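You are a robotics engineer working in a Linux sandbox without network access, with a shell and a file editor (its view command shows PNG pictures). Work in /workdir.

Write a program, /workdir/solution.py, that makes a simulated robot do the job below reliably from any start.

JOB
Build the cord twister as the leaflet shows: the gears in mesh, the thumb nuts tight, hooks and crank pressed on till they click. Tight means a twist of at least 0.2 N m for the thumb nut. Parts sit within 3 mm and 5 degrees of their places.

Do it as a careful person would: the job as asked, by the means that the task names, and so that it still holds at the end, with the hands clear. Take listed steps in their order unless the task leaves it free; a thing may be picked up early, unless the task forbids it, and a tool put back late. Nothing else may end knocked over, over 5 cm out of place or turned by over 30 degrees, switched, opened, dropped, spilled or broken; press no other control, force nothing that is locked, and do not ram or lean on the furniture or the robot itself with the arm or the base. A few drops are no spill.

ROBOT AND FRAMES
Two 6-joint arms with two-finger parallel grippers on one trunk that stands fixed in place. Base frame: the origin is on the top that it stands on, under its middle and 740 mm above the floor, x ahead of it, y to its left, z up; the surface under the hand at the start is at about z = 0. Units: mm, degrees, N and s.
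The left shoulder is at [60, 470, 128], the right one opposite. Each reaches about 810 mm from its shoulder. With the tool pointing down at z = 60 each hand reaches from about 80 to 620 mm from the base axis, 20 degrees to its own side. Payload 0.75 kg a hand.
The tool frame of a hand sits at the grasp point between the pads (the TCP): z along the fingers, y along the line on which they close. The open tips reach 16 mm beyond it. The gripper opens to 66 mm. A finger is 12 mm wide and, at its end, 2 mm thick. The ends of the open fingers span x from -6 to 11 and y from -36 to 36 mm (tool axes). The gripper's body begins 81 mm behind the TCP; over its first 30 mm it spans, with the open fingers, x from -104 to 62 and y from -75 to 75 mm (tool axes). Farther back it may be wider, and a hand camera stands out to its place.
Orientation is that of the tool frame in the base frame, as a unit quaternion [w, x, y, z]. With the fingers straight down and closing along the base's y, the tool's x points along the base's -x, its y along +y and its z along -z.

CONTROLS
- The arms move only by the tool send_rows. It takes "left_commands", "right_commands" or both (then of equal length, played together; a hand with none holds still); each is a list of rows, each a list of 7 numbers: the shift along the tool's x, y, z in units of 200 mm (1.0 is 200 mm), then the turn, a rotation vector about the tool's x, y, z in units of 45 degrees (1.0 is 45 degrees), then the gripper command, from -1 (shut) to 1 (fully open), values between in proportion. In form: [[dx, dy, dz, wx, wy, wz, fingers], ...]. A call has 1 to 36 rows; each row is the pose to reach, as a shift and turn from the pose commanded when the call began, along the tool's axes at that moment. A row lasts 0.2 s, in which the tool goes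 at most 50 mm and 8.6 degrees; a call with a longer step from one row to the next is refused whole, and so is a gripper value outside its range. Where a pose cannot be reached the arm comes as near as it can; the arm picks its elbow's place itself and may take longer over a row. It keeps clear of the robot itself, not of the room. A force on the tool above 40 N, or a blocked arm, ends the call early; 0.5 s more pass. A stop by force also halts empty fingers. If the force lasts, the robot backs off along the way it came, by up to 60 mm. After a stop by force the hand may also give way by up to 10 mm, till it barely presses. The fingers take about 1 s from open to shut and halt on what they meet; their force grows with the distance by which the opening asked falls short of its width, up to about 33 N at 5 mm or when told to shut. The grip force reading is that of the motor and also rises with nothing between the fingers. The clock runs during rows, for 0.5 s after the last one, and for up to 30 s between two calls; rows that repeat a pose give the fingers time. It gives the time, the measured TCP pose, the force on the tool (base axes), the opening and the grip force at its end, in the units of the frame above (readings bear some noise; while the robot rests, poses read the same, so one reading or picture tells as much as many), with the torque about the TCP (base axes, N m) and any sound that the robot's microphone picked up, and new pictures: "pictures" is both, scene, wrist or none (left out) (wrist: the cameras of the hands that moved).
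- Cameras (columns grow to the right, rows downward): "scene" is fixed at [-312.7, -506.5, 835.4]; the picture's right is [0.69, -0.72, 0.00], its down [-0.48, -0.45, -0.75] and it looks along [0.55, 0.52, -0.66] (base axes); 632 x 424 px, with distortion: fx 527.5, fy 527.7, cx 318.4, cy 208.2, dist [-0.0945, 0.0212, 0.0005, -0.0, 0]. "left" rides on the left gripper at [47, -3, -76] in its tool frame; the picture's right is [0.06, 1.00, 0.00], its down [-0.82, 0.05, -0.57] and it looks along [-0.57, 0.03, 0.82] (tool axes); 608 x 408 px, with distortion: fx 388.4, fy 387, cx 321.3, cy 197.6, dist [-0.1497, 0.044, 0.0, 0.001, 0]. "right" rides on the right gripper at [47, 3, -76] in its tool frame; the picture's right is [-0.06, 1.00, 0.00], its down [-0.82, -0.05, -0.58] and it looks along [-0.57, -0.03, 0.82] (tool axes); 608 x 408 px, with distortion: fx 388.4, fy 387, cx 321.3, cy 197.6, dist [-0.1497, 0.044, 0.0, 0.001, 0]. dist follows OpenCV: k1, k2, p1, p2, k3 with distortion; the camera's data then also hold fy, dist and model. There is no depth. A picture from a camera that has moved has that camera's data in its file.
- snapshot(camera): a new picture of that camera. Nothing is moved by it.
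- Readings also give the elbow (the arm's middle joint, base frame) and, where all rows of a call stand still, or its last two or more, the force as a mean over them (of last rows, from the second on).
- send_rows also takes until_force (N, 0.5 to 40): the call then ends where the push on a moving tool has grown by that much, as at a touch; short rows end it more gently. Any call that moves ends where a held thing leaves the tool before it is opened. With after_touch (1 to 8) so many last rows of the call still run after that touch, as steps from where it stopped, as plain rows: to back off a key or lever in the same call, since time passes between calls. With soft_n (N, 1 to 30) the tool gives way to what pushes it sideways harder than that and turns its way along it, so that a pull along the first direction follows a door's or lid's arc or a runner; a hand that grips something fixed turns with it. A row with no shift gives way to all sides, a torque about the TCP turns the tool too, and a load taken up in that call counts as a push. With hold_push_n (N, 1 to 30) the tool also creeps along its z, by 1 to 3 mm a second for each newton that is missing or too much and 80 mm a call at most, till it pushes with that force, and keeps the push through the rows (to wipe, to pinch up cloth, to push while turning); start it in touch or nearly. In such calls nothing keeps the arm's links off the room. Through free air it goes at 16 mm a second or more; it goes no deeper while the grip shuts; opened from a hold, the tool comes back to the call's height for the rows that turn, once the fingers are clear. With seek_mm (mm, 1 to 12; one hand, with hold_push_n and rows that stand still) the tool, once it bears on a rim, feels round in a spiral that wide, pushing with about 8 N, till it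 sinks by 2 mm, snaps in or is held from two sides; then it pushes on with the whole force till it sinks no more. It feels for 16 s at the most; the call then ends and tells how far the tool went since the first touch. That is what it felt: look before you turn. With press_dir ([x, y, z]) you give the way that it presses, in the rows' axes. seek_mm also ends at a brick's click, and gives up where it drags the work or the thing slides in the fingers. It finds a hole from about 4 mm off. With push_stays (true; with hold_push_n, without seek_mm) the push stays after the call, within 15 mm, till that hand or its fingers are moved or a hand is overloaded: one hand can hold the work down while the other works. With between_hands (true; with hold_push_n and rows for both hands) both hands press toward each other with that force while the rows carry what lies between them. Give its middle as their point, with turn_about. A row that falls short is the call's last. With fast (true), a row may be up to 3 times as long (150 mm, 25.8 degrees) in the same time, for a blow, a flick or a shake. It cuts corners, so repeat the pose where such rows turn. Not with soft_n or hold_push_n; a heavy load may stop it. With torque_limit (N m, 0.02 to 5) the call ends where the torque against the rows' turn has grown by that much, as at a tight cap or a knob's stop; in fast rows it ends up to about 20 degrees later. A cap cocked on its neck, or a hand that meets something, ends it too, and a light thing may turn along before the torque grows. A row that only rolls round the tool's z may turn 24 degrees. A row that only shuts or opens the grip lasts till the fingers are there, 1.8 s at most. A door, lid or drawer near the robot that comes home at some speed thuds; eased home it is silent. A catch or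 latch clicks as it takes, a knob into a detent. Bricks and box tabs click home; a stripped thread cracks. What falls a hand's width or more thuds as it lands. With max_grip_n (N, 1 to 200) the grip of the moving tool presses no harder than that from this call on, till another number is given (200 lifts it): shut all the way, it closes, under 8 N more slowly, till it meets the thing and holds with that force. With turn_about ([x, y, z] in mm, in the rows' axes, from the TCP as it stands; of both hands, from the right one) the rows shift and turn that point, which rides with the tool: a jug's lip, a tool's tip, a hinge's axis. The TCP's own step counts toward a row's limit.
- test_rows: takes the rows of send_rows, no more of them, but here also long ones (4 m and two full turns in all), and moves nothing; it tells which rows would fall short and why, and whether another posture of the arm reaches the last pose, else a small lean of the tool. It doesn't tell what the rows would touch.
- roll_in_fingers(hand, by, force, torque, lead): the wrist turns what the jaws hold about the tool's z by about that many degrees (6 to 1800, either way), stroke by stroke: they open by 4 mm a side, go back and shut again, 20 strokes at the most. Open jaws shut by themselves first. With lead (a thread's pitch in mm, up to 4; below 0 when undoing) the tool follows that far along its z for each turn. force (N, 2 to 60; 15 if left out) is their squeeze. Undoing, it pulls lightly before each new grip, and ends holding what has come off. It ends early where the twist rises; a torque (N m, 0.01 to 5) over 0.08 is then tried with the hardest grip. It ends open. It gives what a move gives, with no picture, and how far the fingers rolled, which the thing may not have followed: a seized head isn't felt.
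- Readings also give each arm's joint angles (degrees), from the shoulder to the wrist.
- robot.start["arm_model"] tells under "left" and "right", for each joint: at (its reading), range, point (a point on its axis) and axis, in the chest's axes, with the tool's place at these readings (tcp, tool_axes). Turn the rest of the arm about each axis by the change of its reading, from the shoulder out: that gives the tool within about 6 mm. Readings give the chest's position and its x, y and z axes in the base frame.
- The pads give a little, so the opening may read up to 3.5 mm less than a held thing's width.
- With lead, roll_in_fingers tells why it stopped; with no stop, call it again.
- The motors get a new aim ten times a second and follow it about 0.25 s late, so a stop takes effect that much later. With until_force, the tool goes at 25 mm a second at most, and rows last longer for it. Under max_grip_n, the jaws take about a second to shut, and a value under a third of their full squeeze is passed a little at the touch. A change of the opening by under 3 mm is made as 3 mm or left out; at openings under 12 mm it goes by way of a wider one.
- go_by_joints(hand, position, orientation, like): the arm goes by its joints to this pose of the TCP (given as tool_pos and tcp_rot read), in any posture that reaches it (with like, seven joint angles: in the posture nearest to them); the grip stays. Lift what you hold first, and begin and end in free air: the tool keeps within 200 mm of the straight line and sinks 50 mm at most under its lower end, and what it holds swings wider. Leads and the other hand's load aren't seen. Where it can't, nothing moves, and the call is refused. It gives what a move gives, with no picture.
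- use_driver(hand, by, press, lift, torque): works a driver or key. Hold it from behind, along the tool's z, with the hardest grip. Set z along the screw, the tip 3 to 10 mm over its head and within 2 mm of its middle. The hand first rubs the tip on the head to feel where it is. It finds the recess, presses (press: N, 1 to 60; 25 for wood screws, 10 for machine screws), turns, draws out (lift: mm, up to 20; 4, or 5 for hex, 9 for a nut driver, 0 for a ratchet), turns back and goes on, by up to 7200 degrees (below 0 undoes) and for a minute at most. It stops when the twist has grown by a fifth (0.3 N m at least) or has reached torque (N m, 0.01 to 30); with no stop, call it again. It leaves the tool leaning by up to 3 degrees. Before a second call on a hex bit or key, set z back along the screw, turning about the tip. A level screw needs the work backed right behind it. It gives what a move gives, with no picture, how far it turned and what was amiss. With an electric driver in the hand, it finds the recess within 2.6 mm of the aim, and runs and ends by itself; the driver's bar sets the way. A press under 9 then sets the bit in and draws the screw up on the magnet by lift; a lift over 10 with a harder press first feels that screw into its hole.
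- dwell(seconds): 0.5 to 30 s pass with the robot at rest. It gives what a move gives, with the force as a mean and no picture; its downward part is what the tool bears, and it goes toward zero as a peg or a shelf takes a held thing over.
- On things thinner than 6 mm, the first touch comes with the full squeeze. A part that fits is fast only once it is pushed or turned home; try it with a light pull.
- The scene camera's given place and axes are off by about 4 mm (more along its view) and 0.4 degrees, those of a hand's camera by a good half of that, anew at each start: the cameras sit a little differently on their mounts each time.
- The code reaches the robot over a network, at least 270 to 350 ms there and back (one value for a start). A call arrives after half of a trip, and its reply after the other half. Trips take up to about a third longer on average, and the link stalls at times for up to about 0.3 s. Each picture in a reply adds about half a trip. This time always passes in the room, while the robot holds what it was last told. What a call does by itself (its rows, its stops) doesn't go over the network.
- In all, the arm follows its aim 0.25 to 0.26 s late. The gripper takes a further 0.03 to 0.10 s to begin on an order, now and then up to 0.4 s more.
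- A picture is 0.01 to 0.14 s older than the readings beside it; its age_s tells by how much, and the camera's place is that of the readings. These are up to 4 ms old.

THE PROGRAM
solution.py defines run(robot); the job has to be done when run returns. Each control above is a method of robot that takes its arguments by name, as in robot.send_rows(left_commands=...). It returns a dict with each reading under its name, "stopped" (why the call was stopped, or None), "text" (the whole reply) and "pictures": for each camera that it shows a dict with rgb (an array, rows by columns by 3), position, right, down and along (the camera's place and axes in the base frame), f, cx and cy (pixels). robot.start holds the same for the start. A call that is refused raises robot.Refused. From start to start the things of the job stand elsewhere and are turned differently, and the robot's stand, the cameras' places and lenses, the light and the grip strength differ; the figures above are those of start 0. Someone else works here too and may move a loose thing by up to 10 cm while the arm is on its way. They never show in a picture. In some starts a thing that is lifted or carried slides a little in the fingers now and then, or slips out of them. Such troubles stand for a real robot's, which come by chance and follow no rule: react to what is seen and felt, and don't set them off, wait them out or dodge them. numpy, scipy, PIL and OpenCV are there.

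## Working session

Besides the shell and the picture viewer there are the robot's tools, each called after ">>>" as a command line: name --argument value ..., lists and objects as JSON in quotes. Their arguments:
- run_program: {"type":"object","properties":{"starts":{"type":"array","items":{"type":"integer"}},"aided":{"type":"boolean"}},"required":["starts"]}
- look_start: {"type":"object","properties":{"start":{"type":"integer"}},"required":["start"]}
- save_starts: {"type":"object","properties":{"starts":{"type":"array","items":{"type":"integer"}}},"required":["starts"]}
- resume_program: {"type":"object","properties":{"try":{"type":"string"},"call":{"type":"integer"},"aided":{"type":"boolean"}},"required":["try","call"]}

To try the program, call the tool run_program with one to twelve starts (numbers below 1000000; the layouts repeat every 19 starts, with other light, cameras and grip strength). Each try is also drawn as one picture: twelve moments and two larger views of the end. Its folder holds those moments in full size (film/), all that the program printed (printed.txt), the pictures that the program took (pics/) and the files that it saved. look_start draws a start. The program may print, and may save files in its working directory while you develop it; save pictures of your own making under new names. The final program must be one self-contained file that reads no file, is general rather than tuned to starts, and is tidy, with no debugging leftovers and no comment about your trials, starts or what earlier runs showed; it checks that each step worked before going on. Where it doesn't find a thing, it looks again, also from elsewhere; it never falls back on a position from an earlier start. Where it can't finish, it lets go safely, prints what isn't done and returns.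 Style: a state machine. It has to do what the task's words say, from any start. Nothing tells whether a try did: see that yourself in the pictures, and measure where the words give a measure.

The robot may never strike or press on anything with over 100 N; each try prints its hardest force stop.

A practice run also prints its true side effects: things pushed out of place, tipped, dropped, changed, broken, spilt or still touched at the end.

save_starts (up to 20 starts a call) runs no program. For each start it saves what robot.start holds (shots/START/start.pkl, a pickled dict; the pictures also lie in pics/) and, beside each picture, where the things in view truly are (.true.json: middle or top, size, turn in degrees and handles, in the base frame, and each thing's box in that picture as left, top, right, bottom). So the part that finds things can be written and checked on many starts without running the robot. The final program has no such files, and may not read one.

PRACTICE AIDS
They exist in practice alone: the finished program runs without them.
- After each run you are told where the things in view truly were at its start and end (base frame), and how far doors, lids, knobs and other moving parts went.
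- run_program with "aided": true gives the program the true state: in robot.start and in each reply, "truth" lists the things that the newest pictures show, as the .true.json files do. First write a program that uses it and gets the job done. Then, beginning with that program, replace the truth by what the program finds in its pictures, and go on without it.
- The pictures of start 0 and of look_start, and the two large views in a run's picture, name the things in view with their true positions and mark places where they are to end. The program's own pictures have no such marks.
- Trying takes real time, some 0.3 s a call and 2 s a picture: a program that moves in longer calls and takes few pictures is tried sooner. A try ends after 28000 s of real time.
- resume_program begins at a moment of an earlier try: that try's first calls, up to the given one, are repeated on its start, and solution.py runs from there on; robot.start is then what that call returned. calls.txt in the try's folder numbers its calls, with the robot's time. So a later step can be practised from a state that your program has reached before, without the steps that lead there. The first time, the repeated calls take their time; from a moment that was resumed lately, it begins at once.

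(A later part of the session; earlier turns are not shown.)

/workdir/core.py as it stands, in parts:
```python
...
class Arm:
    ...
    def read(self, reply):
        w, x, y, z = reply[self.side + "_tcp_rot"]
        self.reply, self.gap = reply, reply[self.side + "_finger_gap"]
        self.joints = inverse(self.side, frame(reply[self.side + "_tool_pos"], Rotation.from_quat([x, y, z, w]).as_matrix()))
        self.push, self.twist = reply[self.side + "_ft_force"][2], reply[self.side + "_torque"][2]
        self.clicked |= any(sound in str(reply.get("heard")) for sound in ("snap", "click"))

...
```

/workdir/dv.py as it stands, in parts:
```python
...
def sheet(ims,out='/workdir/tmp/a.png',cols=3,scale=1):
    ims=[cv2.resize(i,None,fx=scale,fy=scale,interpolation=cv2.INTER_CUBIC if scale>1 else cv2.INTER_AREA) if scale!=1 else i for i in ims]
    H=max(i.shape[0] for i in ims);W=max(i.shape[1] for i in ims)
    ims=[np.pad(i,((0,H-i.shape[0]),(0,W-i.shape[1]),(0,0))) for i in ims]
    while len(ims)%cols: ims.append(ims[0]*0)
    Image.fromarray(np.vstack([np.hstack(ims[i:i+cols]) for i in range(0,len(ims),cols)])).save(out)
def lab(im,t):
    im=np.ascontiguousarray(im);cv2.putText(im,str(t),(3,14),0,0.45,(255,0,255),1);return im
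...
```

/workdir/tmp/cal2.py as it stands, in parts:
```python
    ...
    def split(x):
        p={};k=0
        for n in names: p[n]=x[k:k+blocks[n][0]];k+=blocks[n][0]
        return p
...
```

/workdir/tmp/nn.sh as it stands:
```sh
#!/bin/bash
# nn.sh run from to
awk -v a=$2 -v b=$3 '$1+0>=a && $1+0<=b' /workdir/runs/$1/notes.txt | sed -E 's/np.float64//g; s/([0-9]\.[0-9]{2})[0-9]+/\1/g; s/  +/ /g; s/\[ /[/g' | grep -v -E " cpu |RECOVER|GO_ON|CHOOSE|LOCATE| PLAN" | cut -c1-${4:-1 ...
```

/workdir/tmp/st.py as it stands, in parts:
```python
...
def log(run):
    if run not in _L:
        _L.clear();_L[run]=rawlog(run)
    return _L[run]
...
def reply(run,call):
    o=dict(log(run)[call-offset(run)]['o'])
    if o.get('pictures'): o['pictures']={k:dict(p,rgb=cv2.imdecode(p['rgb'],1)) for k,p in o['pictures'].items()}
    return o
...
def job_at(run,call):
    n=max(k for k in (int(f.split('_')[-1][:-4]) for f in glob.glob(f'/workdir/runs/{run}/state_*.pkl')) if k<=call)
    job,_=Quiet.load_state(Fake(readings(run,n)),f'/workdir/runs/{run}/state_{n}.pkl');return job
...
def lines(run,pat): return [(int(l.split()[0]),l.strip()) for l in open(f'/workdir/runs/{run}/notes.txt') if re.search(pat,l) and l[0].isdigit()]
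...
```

>>> run_program --starts '[39,40,41,43,44,45,48,50,55,34]' --aided true

```text
start 39: the program ran to its end; ended at 2002 s after 822 calls; force stops 0; side effects: none; picture: runs/035_start39/film.png
truly, at the start (base frame, mm): twister base middle [315.0, 140.0, 29.0], turned -90.0 degrees; middle gear middle [314.0, 379.0, 11.0], turned 88.0 degrees; crank gear middle [59.0, 316.0, 21.0], turned -66.0 degrees; small gear middle [399.0, 341.0, 21.0], turned 156.0 degrees; spacer sleeve middle [367.0, 455.0, 13.0], turned 164.0 degrees; small gear middle [316.0, 295.0, 21.0], turned -73.0 degrees; spacer sleeve middle [409.0, 402.0, 13.0], turned -33.0 degrees; small gear middle [233.0, 327.0, 21.0], turned 132.0 degrees; spacer sleeve middle [203.0, 468.0, 13.0], turned -29.0 degrees; cover plate middle [257.0, -96.0, 13.0], turned -91.0 degrees; thumb nut middle [203.0, 112.0, 7.0], turned -74.0 degrees; cord hook middle [497.0, -135.0, 8.0], turned -32.0 degrees; thumb nut middle [464.0, 171.0, 7.0], turned -29.0 degrees; cord hook middle [141.0, 46.0, 8.0], turned -127.0 degrees; thumb nut middle [439.0, 37.0, 7.0], turned 49.0 degrees; cord hook middle [469.0, -67.0, 8.0], turned 56.0 degrees
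truly, at the end (base frame, mm): twister base middle [312.0, 142.0, 29.0], turned -91.0 degrees; middle gear middle [312.0, 117.0, 24.0], turned 65.0 degrees; crank gear middle [313.0, 177.0, 34.0], turned -28.0 degrees; small gear middle [273.0, 140.0, 34.0], turned 96.0 degrees; spacer sleeve middle [259.0, 84.0, 24.0], turned 103.0 degrees; small gear middle [352.0, 139.0, 34.0], turned -54.0 degrees; spacer sleeve middle [363.0, 83.0, 24.0], turned -70.0 degrees; small gear middle [311.0, 71.0, 34.0], turned 64.0 degrees; spacer sleeve middle [313.0, 230.0, 24.0], turned -70.0 degrees; cover plate middle [312.0, 149.0, 49.0], turned -91.0 degrees; thumb nut middle [313.0, 230.0, 48.0], turned -96.0 degrees; cord hook middle [272.0, 140.0, 67.0], turned -152.0 degrees; thumb nut middle [364.0, 83.0, 48.0], turned 36.0 degrees; cord hook middle [311.0, 71.0, 67.0], turned -90.0 degrees; thumb nut middle [260.0, 84.0, 48.0], turned 141.0 degrees; cord hook middle [352.0, 139.0, 67.0], turned 102.0 degrees
Step 11, tighten: the nut is not tight yet
Step 12, grasp: the nut is not where it was
Step 19, locate: the crank is not where it was
Step 19, press: the crank has not clicked
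done 19 of 19 calls 823 cpu 95

start 40: the program ran to its end; ended at 2342 s after 865 calls; force stops 0; side effects: none; picture: runs/035_start40/film.png
truly, at the start (base frame, mm): twister base middle [317.0, 149.0, 29.0], turned -107.0 degrees; middle gear middle [363.0, 489.0, 11.0], turned -108.0 degrees; crank gear middle [40.0, 275.0, 21.0], turned 130.0 degrees; small gear middle [201.0, 469.0, 21.0], turned 76.0 degrees; spacer sleeve middle [191.0, 191.0, 13.0], turned 152.0 degrees; small gear middle [167.0, 133.0, 21.0], turned -96.0 degrees; spacer sleeve middle [385.0, 301.0, 13.0], turned 134.0 degrees; small gear middle [283.0, 421.0, 21.0], turned -56.0 degrees; cover plate middle [157.0, -194.0, 13.0], turned 178.0 degrees; thumb nut middle [94.0, 60.0, 7.0], turned -64.0 degrees; cord hook middle [447.0, 49.0, 8.0], turned -130.0 degrees; cord hook middle [246.0, -11.0, 8.0], turned -158.0 degrees; thumb nut middle [259.0, 313.0, 7.0], turned 50.0 degrees; cord hook middle [355.0, -13.0, 9.0], turned 50.0 degrees; hand crank middle [531.0, -239.0, 9.0], turned 117.0 degrees; peg board middle [400.0, -100.0, 13.0], turned -90.0 degrees
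truly, at the end (base frame, mm): twister base middle [316.0, 150.0, 29.0], turned -106.0 degrees; middle gear middle [309.0, 126.0, 24.0], turned -167.0 degrees; crank gear middle [326.0, 184.0, 34.0], turned 171.0 degrees; small gear middle [353.0, 137.0, 34.0], turned 28.0 degrees; spacer sleeve middle [350.0, 80.0, 24.0], turned 156.0 degrees; small gear middle [277.0, 160.0, 34.0], turned -94.0 degrees; spacer sleeve middle [341.0, 235.0, 24.0], turned 112.0 degrees; small gear middle [296.0, 83.0, 34.0], turned -91.0 degrees; spacer sleeve middle [249.0, 110.0, 24.0], turned -166.0 degrees; cover plate middle [317.0, 157.0, 49.0], turned -107.0 degrees; thumb nut middle [250.0, 110.0, 48.0], turned 172.0 degrees; cord hook middle [296.0, 83.0, 67.0], turned 103.0 degrees; thumb nut middle [349.0, 80.0, 48.0], turned -158.0 degrees; cord hook middle [353.0, 137.0, 67.0], turned 149.0 degrees; thumb nut middle [341.0, 235.0, 48.0], turned 50.0 degrees; cord hook middle [277.0, 159.0, 67.0], turned -78.0 degrees
Step 10, insert: the nut does not go on
Step 18, grasp: the hook has moved
Step 18, grasp: the hook is not where it was
Step 18, grasp: the hook has moved
Step 18, grasp: the hook has moved
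Step 19, grasp: the crank is not where it was
done 19 of 19 calls 866 cpu 160

start 41: the program ran to its end; ended at 1272 s after 495 calls; force stops 0; side effects: tw nut2 is still touched; picture: runs/035_start41/film.png
truly, at the start (base frame, mm): twister base middle [272.0, 141.0, 29.0], turned -85.0 degrees; middle gear middle [221.0, 508.0, 11.0], turned -104.0 degrees; crank gear middle [210.0, 410.0, 21.0], turned 64.0 degrees; small gear middle [461.0, 243.0, 21.0], turned 106.0 degrees; spacer sleeve middle [454.0, 6.0, 13.0], turned -75.0 degrees; small gear middle [409.0, 539.0, 21.0], turned -161.0 degrees; spacer sleeve middle [282.0, 404.0, 13.0], turned -16.0 degrees; small gear middle [449.0, 307.0, 21.0], turned 15.0 degrees; spacer sleeve middle [396.0, 320.0, 13.0], turned 67.0 degrees; cover plate middle [194.0, -160.0, 13.0], turned 61.0 degrees; thumb nut middle [285.0, 354.0, 7.0], turned -171.0 degrees; cord hook middle [410.0, -144.0, 6.0], turned 2.0 degrees; thumb nut middle [387.0, 256.0, 7.0], turned 79.0 degrees; cord hook middle [428.0, 66.0, 8.0], turned -159.0 degrees; thumb nut middle [122.0, 27.0, 7.0], turned -167.0 degrees; hand crank middle [490.0, -181.0, 9.0], turned -104.0 degrees
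truly, at the end (base frame, mm): twister base middle [271.0, 141.0, 29.0], turned -84.0 degrees; middle gear middle [274.0, 116.0, 24.0], turned -180.0 degrees; crank gear middle [268.0, 177.0, 34.0], turned 33.0 degrees; small gear middle [310.0, 143.0, 34.0], turned 122.0 degrees; spacer sleeve middle [226.0, 78.0, 24.0], turned -91.0 degrees; small gear middle [232.0, 135.0, 34.0], turned 3.0 degrees; spacer sleeve middle [262.0, 229.0, 24.0], turned -53.0 degrees; small gear middle [278.0, 71.0, 34.0], turned 61.0 degrees; spacer sleeve middle [329.0, 89.0, 24.0], turned 29.0 degrees; cover plate middle [270.0, 148.0, 49.0], turned -84.0 degrees; thumb nut middle [262.0, 229.0, 48.0], turned 139.0 degrees; cord hook middle [410.0, -144.0, 6.0], turned 2.0 degrees; thumb nut middle [329.0, 89.0, 48.0], turned -79.0 degrees; cord hook middle [428.0, 66.0, 8.0], turned -159.0 degrees; thumb nut middle [329.0, 88.0, 61.0], turned 170.0 degrees; cord hook middle [452.0, 149.0, 8.0], turned 34.0 degrees
Step 4, locate: the small gear is not where it was
Step 11, carry: stopped in row 4 (left hand): the held thing left the tool; the commanded pose is now the measured one
Step 11, insert: the nut does not go on
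Step 11, insert: the nut does not go on
Step 11, carry: the base is not where it was
Step 11, insert: the nut does not go on
done 10 of 19 calls 496 cpu 85

start 43: the program ran to its end; ended at 2250 s after 910 calls; force stops 0; side effects: none; picture: runs/035_start43/film.png
truly, at the start (base frame, mm): twister base middle [299.0, 150.0, 29.0], turned -87.0 degrees; middle gear middle [246.0, 372.0, 11.0], turned -152.0 degrees; crank gear middle [359.0, 456.0, 21.0], turned -45.0 degrees; small gear middle [477.0, 381.0, 21.0], turned 63.0 degrees; spacer sleeve middle [412.0, 144.0, 13.0], turned -71.0 degrees; small gear middle [374.0, 305.0, 21.0], turned 48.0 degrees; spacer sleeve middle [132.0, 325.0, 13.0], turned -9.0 degrees; small gear middle [441.0, 317.0, 21.0], turned -32.0 degrees; spacer sleeve middle [420.0, 251.0, 13.0], turned -36.0 degrees; cover plate middle [200.0, -146.0, 13.0], turned -159.0 degrees; thumb nut middle [461.0, 248.0, 7.0], turned -89.0 degrees; cord hook middle [467.0, 177.0, 8.0], turned -31.0 degrees; thumb nut middle [72.0, 220.0, 7.0], turned -76.0 degrees; cord hook middle [150.0, 240.0, 8.0], turned 3.0 degrees; thumb nut middle [450.0, 89.0, 7.0], turned 135.0 degrees; cord hook middle [140.0, 145.0, 8.0], turned 113.0 degrees
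truly, at the end (base frame, mm): twister base middle [296.0, 153.0, 29.0], turned -86.0 degrees; middle gear middle [298.0, 128.0, 24.0], turned -176.0 degrees; crank gear middle [294.0, 188.0, 34.0], turned -94.0 degrees; small gear middle [258.0, 148.0, 34.0], turned -134.0 degrees; spacer sleeve middle [248.0, 91.0, 24.0], turned -84.0 degrees; small gear middle [301.0, 83.0, 34.0], turned 16.0 degrees; spacer sleeve middle [291.0, 241.0, 24.0], turned 40.0 degrees; small gear middle [336.0, 153.0, 34.0], turned 78.0 degrees; spacer sleeve middle [352.0, 99.0, 24.0], turned -20.0 degrees; cover plate middle [296.0, 160.0, 49.0], turned -86.0 degrees; thumb nut middle [290.0, 241.0, 48.0], turned 5.0 degrees; cord hook middle [258.0, 148.0, 67.0], turned 94.0 degrees; thumb nut middle [352.0, 99.0, 48.0], turned 121.0 degrees; cord hook middle [301.0, 83.0, 67.0], turned 124.0 degrees; thumb nut middle [248.0, 92.0, 48.0], turned -150.0 degrees; cord hook middle [336.0, 153.0, 67.0], turned 92.0 degrees
Step 6, locate: the sleeve is not where it was
Step 6, insert: the sleeve does not go on
Step 11, tighten: the nut is not tight yet
Step 14, tighten: the nut is not tight yet
Step 18, plan: the hook cannot be taken
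Step 18, plan: the hook cannot be taken
Step 18, plan: the hook cannot be taken
done 19 of 19 calls 911 cpu 124

start 44: the program ran to its end; ended at 1509 s after 648 calls; force stops 0; side effects: tw hook0 is still touched; picture: runs/035_start44/film.png
truly, at the start (base frame, mm): twister base middle [318.0, 92.0, 29.0], turned -87.0 degrees; middle gear middle [132.0, 80.0, 11.0], turned 121.0 degrees; crank gear middle [143.0, 317.0, 21.0], turned 74.0 degrees; small gear middle [288.0, 407.0, 21.0], turned -151.0 degrees; spacer sleeve middle [261.0, 281.0, 13.0], turned -173.0 degrees; small gear middle [115.0, 237.0, 21.0], turned 110.0 degrees; spacer sleeve middle [320.0, 236.0, 13.0], turned 170.0 degrees; small gear middle [391.0, 410.0, 21.0], turned -26.0 degrees; spacer sleeve middle [449.0, 91.0, 13.0], turned 134.0 degrees; cover plate middle [208.0, -183.0, 13.0], turned 52.0 degrees; thumb nut middle [463.0, 220.0, 7.0], turned 50.0 degrees; cord hook middle [343.0, -270.0, 8.0], turned -137.0 degrees; thumb nut middle [425.0, 157.0, 7.0], turned -86.0 degrees; cord hook middle [462.0, 45.0, 8.0], turned -118.0 degrees; thumb nut middle [349.0, 320.0, 7.0], turned 12.0 degrees; cord hook middle [544.0, -226.0, 8.0], turned -80.0 degrees
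truly, at the end (base frame, mm): twister base middle [318.0, 92.0, 29.0], turned -87.0 degrees; middle gear middle [319.0, 67.0, 24.0], turned 138.0 degrees; crank gear middle [316.0, 127.0, 34.0], turned 85.0 degrees; small gear middle [322.0, 21.0, 34.0], turned 167.0 degrees; spacer sleeve middle [313.0, 180.0, 24.0], turned 180.0 degrees; small gear middle [279.0, 88.0, 34.0], turned 137.0 degrees; spacer sleeve middle [372.0, 37.0, 24.0], turned 150.0 degrees; small gear middle [357.0, 91.0, 34.0], turned -73.0 degrees; spacer sleeve middle [268.0, 32.0, 24.0], turned 134.0 degrees; cover plate middle [317.0, 99.0, 49.0], turned -87.0 degrees; thumb nut middle [373.0, 37.0, 48.0], turned -63.0 degrees; cord hook middle [343.0, -270.0, 94.0], turned -137.0 degrees; thumb nut middle [269.0, 31.0, 48.0], turned -83.0 degrees; cord hook middle [322.0, 22.0, 67.0], turned 108.0 degrees; thumb nut middle [313.0, 180.0, 48.0], turned -43.0 degrees; cord hook middle [544.0, -226.0, 8.0], turned -80.0 degrees
Step 11, tighten: the nut is not tight yet
Step 17, put_down: there is no room to put the hook down
Step 17, put_down: there is no room to put the hook down
Step 17, put_down: there is no room to put the hook down
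Step 17, put_down: there is no room to put the hook down
Step 17, put_down: there is no room to put the hook down
Step 17, put_down: there is no room to put the hook down
done 16 of 19 calls 649 cpu 78

start 45: the program ran to its end; ended at 2122 s after 664 calls; force stops 0; side effects: none; picture: runs/035_start45/film.png
truly, at the start (base frame, mm): twister base middle [311.0, 89.0, 29.0], turned -88.0 degrees; middle gear middle [285.0, 470.0, 11.0], turned 167.0 degrees; crank gear middle [162.0, 295.0, 21.0], turned -104.0 degrees; small gear middle [575.0, 339.0, 21.0], turned 120.0 degrees; spacer sleeve middle [259.0, 306.0, 13.0], turned 169.0 degrees; small gear middle [379.0, 305.0, 21.0], turned -110.0 degrees; spacer sleeve middle [476.0, 279.0, 13.0], turned -72.0 degrees; small gear middle [383.0, 245.0, 21.0], turned 166.0 degrees; spacer sleeve middle [467.0, 186.0, 13.0], turned 129.0 degrees; cover plate middle [193.0, -159.0, 13.0], turned 143.0 degrees; thumb nut middle [91.0, 200.0, 7.0], turned 84.0 degrees; cord hook middle [437.0, 97.0, 8.0], turned -54.0 degrees; thumb nut middle [310.0, 283.0, 7.0], turned -179.0 degrees; cord hook middle [503.0, -235.0, 8.0], turned 153.0 degrees; thumb nut middle [198.0, 13.0, 7.0], turned -123.0 degrees; cord hook middle [340.0, -286.0, 8.0], turned 159.0 degrees
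truly, at the end (base frame, mm): twister base middle [310.0, 90.0, 29.0], turned -88.0 degrees; middle gear middle [311.0, 65.0, 24.0], turned 107.0 degrees; crank gear middle [309.0, 125.0, 34.0], turned -96.0 degrees; small gear middle [271.0, 86.0, 34.0], turned 75.0 degrees; spacer sleeve middle [307.0, 177.0, 24.0], turned 156.0 degrees; small gear middle [313.0, 20.0, 34.0], turned -134.0 degrees; spacer sleeve middle [365.0, 34.0, 24.0], turned 108.0 degrees; small gear middle [350.0, 89.0, 34.0], turned -160.0 degrees; spacer sleeve middle [260.0, 31.0, 24.0], turned -110.0 degrees; cover plate middle [310.0, 97.0, 49.0], turned -88.0 degrees; thumb nut middle [307.0, 178.0, 48.0], turned 85.0 degrees; cord hook middle [437.0, 97.0, 8.0], turned -54.0 degrees; thumb nut middle [464.0, 258.0, 12.0], turned 153.0 degrees; cord hook middle [503.0, -235.0, 8.0], turned 153.0 degrees; thumb nut middle [364.0, 34.0, 48.0], turned -137.0 degrees; cord hook middle [340.0, -286.0, 8.0], turned 159.0 degrees
Step 10, carry: stopped in row 10 (left hand): the held thing left the tool; the commanded pose is now the measured one
Step 11, carry: the base is not where it was
Step 12, choose: no nut is to be seen
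Step 12, choose: no nut is to be seen
Step 12, choose: no nut is to be seen
Step 12, locate: the nut is not where it was
Step 12, choose: no nut is to be seen
Step 12, choose: no nut is to be seen
done 11 of 19 calls 665 cpu 163

start 48: the program ran to its end; ended at 2385 s after 1018 calls; force stops 0; side effects: none; picture: runs/035_start48/film.png
truly, at the start (base frame, mm): twister base middle [301.0, 72.0, 29.0], turned 4.0 degrees; middle gear middle [345.0, 357.0, 11.0], turned 22.0 degrees; crank gear middle [244.0, 295.0, 21.0], turned -1.0 degrees; small gear middle [173.0, 241.0, 21.0], turned -161.0 degrees; spacer sleeve middle [463.0, -21.0, 13.0], turned -26.0 degrees; small gear middle [420.0, 264.0, 21.0], turned -14.0 degrees; spacer sleeve middle [476.0, 112.0, 13.0], turned -126.0 degrees; small gear middle [440.0, 343.0, 21.0], turned -159.0 degrees; spacer sleeve middle [404.0, 198.0, 13.0], turned -150.0 degrees; cover plate middle [234.0, -157.0, 13.0], turned -96.0 degrees; thumb nut middle [355.0, 249.0, 7.0], turned 34.0 degrees; cord hook middle [121.0, -25.0, 8.0], turned 174.0 degrees; thumb nut middle [108.0, 191.0, 7.0], turned 69.0 degrees; cord hook middle [351.0, -219.0, 8.0], turned 166.0 degrees; thumb nut middle [54.0, 76.0, 7.0], turned -170.0 degrees; cord hook middle [523.0, -254.0, 8.0], turned 85.0 degrees
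truly, at the end (base frame, mm): twister base middle [300.0, 74.0, 29.0], turned 3.0 degrees; middle gear middle [325.0, 76.0, 24.0], turned -11.0 degrees; crank gear middle [265.0, 72.0, 34.0], turned -20.0 degrees; small gear middle [371.0, 78.0, 34.0], turned -101.0 degrees; spacer sleeve middle [361.0, 26.0, 24.0], turned -10.0 degrees; small gear middle [300.0, 113.0, 34.0], turned 16.0 degrees; spacer sleeve middle [355.0, 129.0, 24.0], turned 14.0 degrees; small gear middle [305.0, 35.0, 34.0], turned 139.0 degrees; spacer sleeve middle [212.0, 70.0, 24.0], turned 168.0 degrees; cover plate middle [294.0, 74.0, 49.0], turned 3.0 degrees; thumb nut middle [212.0, 69.0, 48.0], turned -115.0 degrees; cord hook middle [371.0, 78.0, 67.0], turned -85.0 degrees; thumb nut middle [355.0, 130.0, 48.0], turned 34.0 degrees; cord hook middle [300.0, 113.0, 67.0], turned -131.0 degrees; thumb nut middle [361.0, 26.0, 48.0], turned 78.0 degrees; cord hook middle [305.0, 35.0, 67.0], turned 75.0 degrees
Step 4, locate: the small gear is not where it was
Step 10, tighten: the nut is not tight yet
Step 12, insert: the nut does not go on
Step 12, tighten: the nut is not tight yet
Step 12, tighten: the nut is not tight yet
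Step 13, tighten: the nut is not tight yet
Step 14, tighten: the nut is not tight yet
Step 17, grasp: stopped in row 5 (left hand): the held thing left the tool; the commanded pose is now the measured one
done 19 of 19 calls 1019 cpu 107

start 50: the program ran to its end; ended at 2205 s after 863 calls; force stops 0; side effects: none; picture: runs/035_start50/film.png
truly, at the start (base frame, mm): twister base middle [319.0, 141.0, 29.0], turned -86.0 degrees; middle gear middle [177.0, 189.0, 11.0], turned -89.0 degrees; crank gear middle [116.0, 314.0, 21.0], turned 75.0 degrees; small gear middle [206.0, 37.0, 21.0], turned 7.0 degrees; spacer sleeve middle [410.0, 449.0, 13.0], turned -133.0 degrees; small gear middle [210.0, 388.0, 21.0], turned -31.0 degrees; spacer sleeve middle [527.0, 432.0, 13.0], turned -125.0 degrees; small gear middle [371.0, 304.0, 21.0], turned 29.0 degrees; spacer sleeve middle [437.0, 225.0, 13.0], turned -53.0 degrees; cover plate middle [213.0, -152.0, 13.0], turned -6.0 degrees; thumb nut middle [452.0, 99.0, 7.0], turned 176.0 degrees; cord hook middle [312.0, 361.0, 8.0], turned 93.0 degrees; thumb nut middle [225.0, 323.0, 7.0], turned 145.0 degrees; cord hook middle [363.0, -159.0, 9.0], turned 68.0 degrees; thumb nut middle [77.0, 122.0, 7.0], turned -145.0 degrees; cord hook middle [302.0, -14.0, 8.0], turned 108.0 degrees
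truly, at the end (base frame, mm): twister base middle [317.0, 142.0, 29.0], turned -86.0 degrees; middle gear middle [319.0, 116.0, 24.0], turned -56.0 degrees; crank gear middle [315.0, 177.0, 34.0], turned 87.0 degrees; small gear middle [278.0, 136.0, 34.0], turned 16.0 degrees; spacer sleeve middle [310.0, 230.0, 24.0], turned 172.0 degrees; small gear middle [322.0, 71.0, 34.0], turned -40.0 degrees; spacer sleeve middle [270.0, 80.0, 24.0], turned 135.0 degrees; small gear middle [357.0, 142.0, 34.0], turned 80.0 degrees; spacer sleeve middle [374.0, 88.0, 24.0], turned -18.0 degrees; cover plate middle [316.0, 149.0, 49.0], turned -86.0 degrees; thumb nut middle [270.0, 80.0, 48.0], turned 175.0 degrees; cord hook middle [322.0, 71.0, 67.0], turned -134.0 degrees; thumb nut middle [311.0, 229.0, 48.0], turned 135.0 degrees; cord hook middle [278.0, 136.0, 67.0], turned -116.0 degrees; thumb nut middle [374.0, 88.0, 48.0], turned 157.0 degrees; cord hook middle [357.0, 142.0, 67.0], turned 91.0 degrees
Step 1, choose: no middle gear is to be seen
Step 11, tighten: the nut is not tight yet
Step 17, carry: the base is not where it was
Step 18, grasp: the hook is not where it was
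Step 19, grasp: the crank is not where it was
done 19 of 19 calls 864 cpu 141

start 55: the program ran to its end; ended at 1893 s after 814 calls; force stops 0; side effects: none; picture: runs/035_start55/film.png
truly, at the start (base frame, mm): twister base middle [315.0, 90.0, 29.0], turned -90.0 degrees; middle gear middle [481.0, 406.0, 11.0], turned 172.0 degrees; crank gear middle [106.0, 142.0, 21.0], turned -77.0 degrees; small gear middle [446.0, 324.0, 21.0], turned -104.0 degrees; spacer sleeve middle [93.0, 313.0, 13.0], turned -135.0 degrees; small gear middle [321.0, 265.0, 21.0], turned -123.0 degrees; spacer sleeve middle [363.0, 357.0, 13.0], turned 174.0 degrees; small gear middle [293.0, 426.0, 21.0], turned -125.0 degrees; spacer sleeve middle [436.0, 166.0, 13.0], turned 92.0 degrees; cover plate middle [151.0, -197.0, 13.0], turned 88.0 degrees; thumb nut middle [174.0, 273.0, 7.0], turned -171.0 degrees; cord hook middle [509.0, -226.0, 8.0], turned 23.0 degrees; thumb nut middle [194.0, 346.0, 7.0], turned 81.0 degrees; cord hook middle [465.0, -138.0, 8.0], turned 170.0 degrees; thumb nut middle [311.0, -59.0, 7.0], turned -176.0 degrees; cord hook middle [424.0, -37.0, 8.0], turned -118.0 degrees
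truly, at the end (base frame, mm): twister base middle [313.0, 92.0, 29.0], turned -89.0 degrees; middle gear middle [314.0, 67.0, 24.0], turned 34.0 degrees; crank gear middle [313.0, 127.0, 34.0], turned -54.0 degrees; small gear middle [274.0, 89.0, 34.0], turned 10.0 degrees; spacer sleeve middle [366.0, 35.0, 24.0], turned -127.0 degrees; small gear middle [314.0, 22.0, 34.0], turned -22.0 degrees; spacer sleeve middle [313.0, 180.0, 24.0], turned 150.0 degrees; small gear middle [353.0, 90.0, 34.0], turned -110.0 degrees; spacer sleeve middle [262.0, 33.0, 24.0], turned 122.0 degrees; cover plate middle [313.0, 98.0, 49.0], turned -89.0 degrees; thumb nut middle [366.0, 34.0, 48.0], turned 172.0 degrees; cord hook middle [274.0, 88.0, 67.0], turned -137.0 degrees; thumb nut middle [312.0, 180.0, 48.0], turned 39.0 degrees; cord hook middle [353.0, 90.0, 67.0], turned 136.0 degrees; thumb nut middle [262.0, 33.0, 48.0], turned 162.0 degrees; cord hook middle [314.0, 22.0, 67.0], turned 122.0 degrees
Step 18, insert: the hook does not go on
done 19 of 19 calls 815 cpu 104

start 34: the program ran to its end; ended at 1792 s after 770 calls; force stops 0; side effects: none; picture: runs/035_start34/film.png
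truly, at the start (base frame, mm): twister base middle [277.0, 145.0, 29.0], turned -87.0 degrees; middle gear middle [282.0, 337.0, 11.0], turned -75.0 degrees; crank gear middle [346.0, 531.0, 21.0], turned -33.0 degrees; small gear middle [405.0, 359.0, 21.0], turned 30.0 degrees; spacer sleeve middle [93.0, 167.0, 13.0], turned -60.0 degrees; small gear middle [293.0, 418.0, 21.0], turned -74.0 degrees; spacer sleeve middle [386.0, 240.0, 13.0], turned 87.0 degrees; small gear middle [435.0, 192.0, 21.0], turned 31.0 degrees; cover plate middle [196.0, -136.0, 13.0], turned -107.0 degrees; thumb nut middle [214.0, 515.0, 7.0], turned -121.0 degrees; cord hook middle [456.0, -95.0, 8.0], turned 120.0 degrees; thumb nut middle [172.0, 299.0, 7.0], turned -97.0 degrees; cord hook middle [383.0, -214.0, 8.0], turned 96.0 degrees; thumb nut middle [124.0, 116.0, 7.0], turned -137.0 degrees; cord hook middle [456.0, 102.0, 8.0], turned 74.0 degrees; hand crank middle [522.0, -160.0, 9.0], turned -22.0 degrees
truly, at the end (base frame, mm): twister base middle [273.0, 148.0, 29.0], turned -87.0 degrees; middle gear middle [274.0, 123.0, 24.0], turned -103.0 degrees; crank gear middle [272.0, 183.0, 34.0], turned -78.0 degrees; small gear middle [313.0, 147.0, 34.0], turned -11.0 degrees; spacer sleeve middle [223.0, 87.0, 24.0], turned -45.0 degrees; small gear middle [277.0, 77.0, 34.0], turned -162.0 degrees; spacer sleeve middle [327.0, 92.0, 24.0], turned 74.0 degrees; small gear middle [234.0, 144.0, 34.0], turned 48.0 degrees; spacer sleeve middle [269.0, 236.0, 24.0], turned -53.0 degrees; cover plate middle [273.0, 155.0, 49.0], turned -88.0 degrees; thumb nut middle [328.0, 92.0, 48.0], turned 137.0 degrees; cord hook middle [313.0, 147.0, 67.0], turned -56.0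 degrees; thumb nut middle [269.0, 236.0, 48.0], turned -109.0 degrees; cord hook middle [235.0, 144.0, 67.0], turned 43.0 degrees; thumb nut middle [224.0, 88.0, 48.0], turned -154.0 degrees; cord hook middle [277.0, 78.0, 67.0], turned 106.0 degrees
Step 2, locate: the crank gear is not where it was
Step 9, insert: the cover does not go on
Step 18, insert: the hook does not go on
done 19 of 19 calls 771 cpu 99
```

```bash
cd /workdir; n=$(grep -m1 "held thing left the tool; the commanded pose is now the measured one $" runs/035_start41/notes.txt | cut -d' ' -f1); tmp/nn.sh 035_start41 $((n-60)) 496 130 | grep -v -E "wiggle|stroke| nut 0\.[6-9].*in tool|shut" | tail -70
```

```text
346 relook nut 0.79 [371.46 282.42 1.84] moved [0.6 0.05 -1.34] tilt 0.2 n066
346 GRASP 10 left nut t=845
348 relook nut 0.74 [371.56 282.07 1.05] moved [0.1 -0.35 -0.79] tilt 0.6 n067
355 gripped 24.6 [1.11 1.15 2.21 -0.66 0.04 0.07]
356 hold 0.78 n91 [-0.23 0.13 -0.15 -0.05 -1.05 0.44] gap 24.6 n068
356 CARRY 10 left nut t=859
357 hold 0.80 n93 [-0.08 0.05 0.2 0.26 -0.57 0.53] gap 24.6 n069
357 base 0.63 n41 [-0.06 -0.96 -0.62 0.04 0.03 0.19] n070
357 INSERT 10 left nut t=864
364 over [0.1 0.95 -3.98 -0.1 0.29 0.08]
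365 down 50.3 52.22 [-0.8 -1.76] 2.4
366 down 44.5 50.95 [0.41 -3.01] 10.6
371 again 44.5 47.75 3.3
374 CHECK 10 left nut t=890
375 base 0.76 n330 [-0.11 0.28 -0.06 -0.15 0.06 -0.23] n071
375 built nut 0.28 n22 [-0.08 0.13 -0.16 -0.17 0.08 0.01] n072
376 base 0.79 n271 [0.63 -0.6 -1.12 -0.05 0.1 0.1 ] n073
376 built nut 0.28 n23 [-0.88 -0.67 1.06 -0.02 -0.15 0.19] n074
377 base 0.70 n322 [-0.25 0.64 -0.25 -0.18 -0.14 0.13] n075
377 built nut 0.21 n16 [-0.9 -0.67 -0.92 0.09 0.01 -0.07] n076
377 SEEK 10 left nut t=904
380 found []
380 SURVEY 10 left nut t=918
417 things [('peg board', [371.0, -138.0, 13.0], 0.88), ('roll', [400.0, -307.0, 47.0], 0.67), ('crank', [489.0, -183.0, 10.0], 0.
418 choice left [285, 0] 40 True
419 relook nut 0.89 [123.41 26.67 5.53] moved [0.35 -0.47 -1.17] tilt 0.2 n077
419 GRASP 10 left nut t=1111
421 relook nut 0.90 [123.54 26.69 5.15] moved [0.13 0.02 -0.38] tilt 0.7 n078
424 gripped 24.9 [-0.33 0.62 -1.03 0.09 -0.02 -0.08]
425 hold 0.82 n97 [-0.84 0.18 -1.02 0.14 -1. -0.15] gap 24.9 n079
425 CARRY 10 left nut t=1121
426 hold 0.74 n87 [0.2 -0.07 -0.27 -0.21 -0.29 -0.1 ] gap 24.9 n080
426 base 0.58 n39 [-0.47 -0.6 -0.3 0.01 0.02 0.27] n081
426 INSERT 10 left nut t=1125
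430 over [-0.3 0.16 0.52 -0.06 0.48 -0.09]
431 down 50.3 52.39 [0.75 -1.28] 6.9
432 down 44.5 52.32 [0.92 -1.49] 11.3
440 TROUBLE Trouble the nut does not go on 
441 PUT_DOWN 10 left nut t=1154
442 hold 0.89 n105 [-0.14 0.08 0.22 0.16 -0.2 -0.05] gap 24.9 n082
445 put [260.58 344.73 5.4 ] [0.58 -0.27 -0.17 -0.06 -0. -0.08]
447 choice left [330, 0] 40 True
448 relook nut 0.88 [260.66 345.79 5.38] moved [0.08 1.06 -0.02] tilt 0.3 n083
448 GRASP 10 left nut t=1170
450 relook nut 0.90 [260.64 345.75 5.64] moved [-0.02 -0.04 0.26] tilt 0.7 n084
453 gripped 24.9 [-0.13 -0.32 -0.16 0.05 -0.18 -0.19]
454 hold 0.82 n98 [-1.01 0.1 -0. 0.16 -1.13 -0.08] gap 24.9 n085
454 CARRY 10 left nut t=1179
455 hold 0.74 n89 [0.16 0.06 -0.16 -0.07 0.08 0.06] gap 24.9 n086
455 base 0.58 n38 [-0.29 -1.44 -0.42 0.03 0.02 0.07] n087
455 INSERT 10 left nut t=1184
458 over [0.42 -0.31 -0. 0.06 -0.02 0.16]
459 down 50.3 52.60 [0.33 -0.05] 6.9
460 down 44.5 52.41 [0.58 -0.25] 16.2
468 TROUBLE Trouble the nut does not go on 
469 CARRY 10 left nut t=1211
470 hold 0.70 n83 [0.14 0.04 -0.2 0.1 0.5 -0.06] gap 24.9 n088
470 base 0.54 n36 [-0.44 -0.91 -0.2 0.01 0.01 0.08] n089
470 TROUBLE Trouble the base is not where it was 
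471 SEEK_BASE 10 left nut t=1215
474 base found 0.68 [0.19 -0.8 -0.89 -0.06 0.11 -0.28]
474 CARRY 10 left nut t=1230
475 hold 0.74 n88 [-0.31 -0.05 0.3 0.11 -0.85 0.19] gap 24.9 n090
475 base 0.58 n46 [-0.61 0.92 -0.16 -0. 0.01 0.29] n091
475 INSERT 10 left nut t=1236
482 over [-0.65 -0.65 -3.7 -0.3 0.71 -0.06]
483 down 50.3 55.10 [-0.46 -0.5 ] 9.7
486 again 50.3 52.06 4.2
487 down 44.5 51.97 [0.48 -0.57] 12.1
495 TROUBLE Trouble the nut does not go on 
```

```bash
cd /workdir; tmp/nn.sh 035_start41 330 345 150 | tail -8; python3 -c "
from dv import *
ims=[np.array(Image.open('runs/035_start41/n%03d.jpg'%i)) for i in (67,69,72,74,76,80)]
sheet(ims,cols=3,scale=1)"
```

```text
333 relook nut 0.85 [389.83 253.94 5.55] moved [0.13 -0.06 -0. ] tilt 0.8 n064
339 gripped 23.0 [-0. 0.37 -2.41 0.21 0.2 0.14]
340 hold 0.86 n94 [-0.3 0.23 0.51 0.19 -0.98 0.08] gap 23.0 n065
340 CARRY 10 left nut t=823
341 TROUBLE Trouble stopped in row 4 (left hand): the held thing left the tool; the commanded pose is now the measured one 
342 SEEK 10 left nut t=827
345 found [(array([370.87, 282.37, 3.18]), (0.77))]
345 choice left [330, 0] 31 True
```

View /workdir/tmp/a.png

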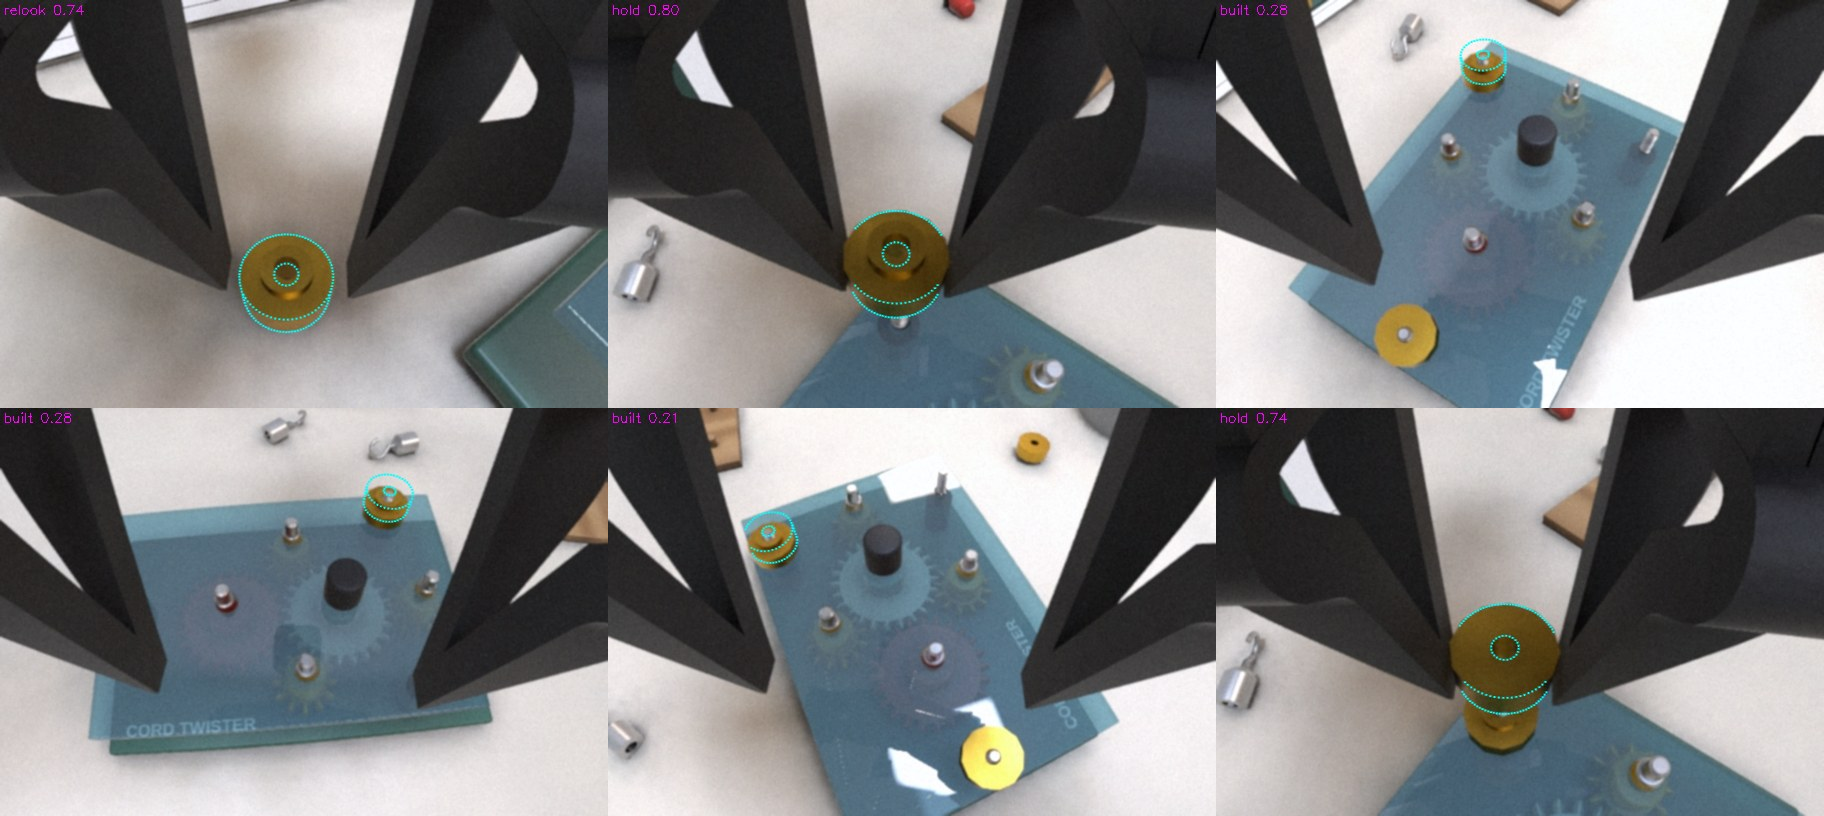

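```bash
cd /workdir; n=$(grep -m1 "TROUBLE.*held thing" runs/035_start45/notes.txt | cut -d' ' -f1); tmp/nn.sh 035_start45 $((n-3)) $((n+12)) 130; grep -A3 "held thing" runs/026_start3/notes.txt | cut -c1-100; grep -B12 "held thing" runs/026_start3/notes.txt | grep -E "CARRY|PUT_DOWN|GRASP"; cat > tmp/x.py <<'E'
from st import *
import sys
run='035_start45';n=lines(run,'TROUBLE.*held thing')[0][0];job=job_at(run,n+2);ims=[]
for i in range(n,n+8):
    o=reply(run,i)
    if o.get('pictures'): ims.append(lab(o['pictures']['left']['rgb'][::-1,::-1],i))
run='035_start48';n=lines(run,'TROUBLE.*held thing')[0][0]
for i in range(n,n+5):
    o=reply(run,i)
    if o.get('pictures'): ims.append(lab(o['pictures']['left']['rgb'][::-1,::-1],i))
sheet(ims[:6],cols=3)
E
PYTHONPATH=$PYTHONPATH:.:tmp python3 tmp/x.py
```

```text
242 gripped 23.0 [-0.19 0.29 -0.11 -0.23 0.03 0.26]
243 hold 0.86 n93 [-2.14 0.23 0.31 0.04 -1.01 0.19] gap 23.0 n057
243 CARRY 9 left nut t=605
244 TROUBLE Trouble stopped in row 10 (left hand): the held thing left the tool; the commanded pose is now the measured one 
245 SEEK 9 left nut t=610
248 found []
248 SURVEY 9 left nut t=623
<run_path>.Trouble: the left arm was stopped: stopped in row 9 (left hand): the held thing left the 
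```

View /workdir/tmp/a.png

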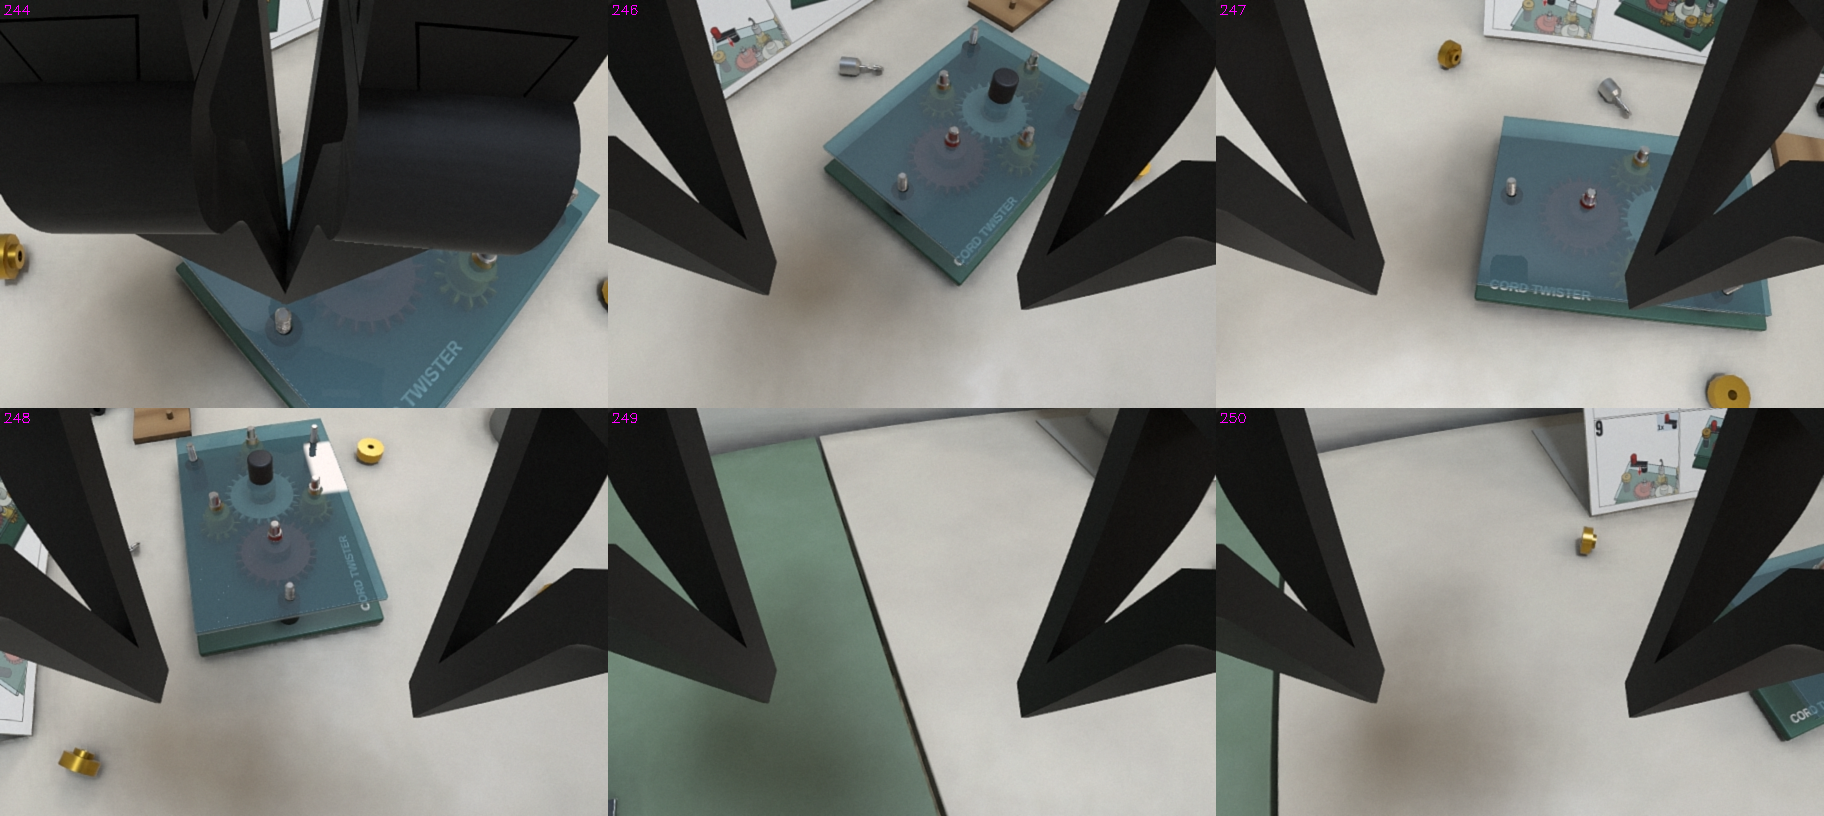

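```bash
cd /workdir; cat > tmp/x.py <<'E'
from st import *
G=collections.defaultdict(list)
for f in sorted(glob.glob('runs/03[345]*/notes.txt')):
    t=open(f).read().split('\n')
    for i,l in enumerate(t):
        w=l.split()
        if len(w)>3 and w[1]=='GRASP': k=' '.join(w[4:-1])
        if len(w)>2 and w[1]=='gripped':
            lost=any('TROUBLE' in x and ('held thing' in x or 'slipped' in x) for x in t[i:i+5])
            G[k].append((float(w[2]),lost))
for k,v in G.items(): print(k,len(v),sorted(collections.Counter(round(g*2)/2 for g,_ in v).items()),'lost',[g for g,l in v if l])
for run in ('034_start27','035_start41','035_start45','035_start48'):
    n=lines(run,'TROUBLE.*held thing')[0][0];L=log(run)
    print(run,[(L[i]['o']['left_finger_gap'],L[i]['o']['left_grip_force']) for i in (n-2,n-1,n)],L[n]['o']['left_tool_pos'],L[n]['o'].get('heard'))
E
PYTHONPATH=$PYTHONPATH:.:tmp python3 tmp/x.py; grep -B8 -A6 "held thing" runs/026_start3/notes.txt | cut -c1-100 | head -8; n=$(grep -m1 "TROUBLE.*held thing" runs/035_start48/notes.txt | cut -d' ' -f1); tmp/nn.sh 035_start48 $((n-12)) $((n+8)) 130
```

```text
middle gear 31 [(0.0, 1), (22.5, 15), (23.0, 15)] lost []
crank gear 30 [(22.5, 10), (23.0, 20)] lost []
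small gear 90 [(18.0, 1), (18.5, 41), (19.0, 48)] lost []
sleeve 88 [(14.0, 19), (14.5, 40), (15.0, 29)] lost []
cover 37 [(18.5, 5), (19.0, 30), (19.5, 2)] lost []
nut 61 [(23.0, 29), (23.5, 1), (24.0, 4), (24.5, 15), (25.0, 12)] lost [23.2, 23.0, 23.0]
hook 87 [(14.5, 21), (15.0, 65), (15.5, 1)] lost [15.0]
crank 26 [(14.0, 5), (14.5, 21)] lost []
034_start27 [(23.2, 24.1), (23.2, 23.9), (0.0, 18.8)] [124.3, 121.9, 126.4] None
035_start41 [(23.0, 32.9), (23.0, 33.1), (0.0, 25.3)] [386.2, 256.2, 120.8] None
035_start45 [(23.0, 32.6), (23.0, 32.8), (0.0, 26.2)] [303.5, 183.1, 121.1] None
035_start48 [(29.9, 0.0), (15.0, 23.3), (0.0, 17.9)] [196.3, -29.5, 61.4] None
  File "solution.py", line 1331, in put_down
    self.travel(shifted(self.goal @ inv(self.in_hand), Z * 30), picture=True)
    ~~~~~~~~~~~^^^^^^^^^^^^^^^^^^^^^^^^^^^^^^^^^^^^^^^^^^^^^^^^^^^^^^^^^^^^^^
  File "solution.py", line 1139, in travel
    self.arm.follow(route(self.arm, goal, self.room(), self.load(), pace), picture)
    ~~~~~~~~~~~~~~~^^^^^^^^^^^^^^^^^^^^^^^^^^^^^^^^^^^^^^^^^^^^^^^^^^^^^^^^^^^^^^^^
  File "solution.py", line 630, in follow
    raise Trouble(f"the {self.side} arm was stopped: {self.reply['stopped']}")
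840 put [184.74 -28.66 7.99] [-0.26 1.34 -0.62 0.21 0.05 0.08]
843 choice left [180, 0, 0, 0] 30 False
844 relook hook 0.66 [184.89 -29.21 7.79] moved [0.14 -0.55 -0.2 ] tilt 88.2 n107
844 GRASP 16 left hook t=1938
846 relook hook 0.63 [183.58 -28.33 9.13] moved [-1.3 0.88 1.35] tilt 91.0 n108
849 gripped 15.0 [0.17 -0.3 0. -0.04 -0.13 0.16]
850 TROUBLE Trouble stopped in row 5 (left hand): the held thing left the tool; the commanded pose is now the measured one 
852 SEEK 16 left hook t=1953
855 found [(array([189.05, -31.37, 6.88]), (0.49))]
855 choice left [180, 0, 0, 0] 30 False
856 relook hook 0.68 [187.65 -33.87 5.71] moved [-1.4 -2.5 -1.17] tilt 102.8 n109
856 GRASP 16 left hook t=1972
858 relook hook 0.53 [187.11 -33.14 7.08] moved [-0.54 0.73 1.37] tilt 102.5 n110
```

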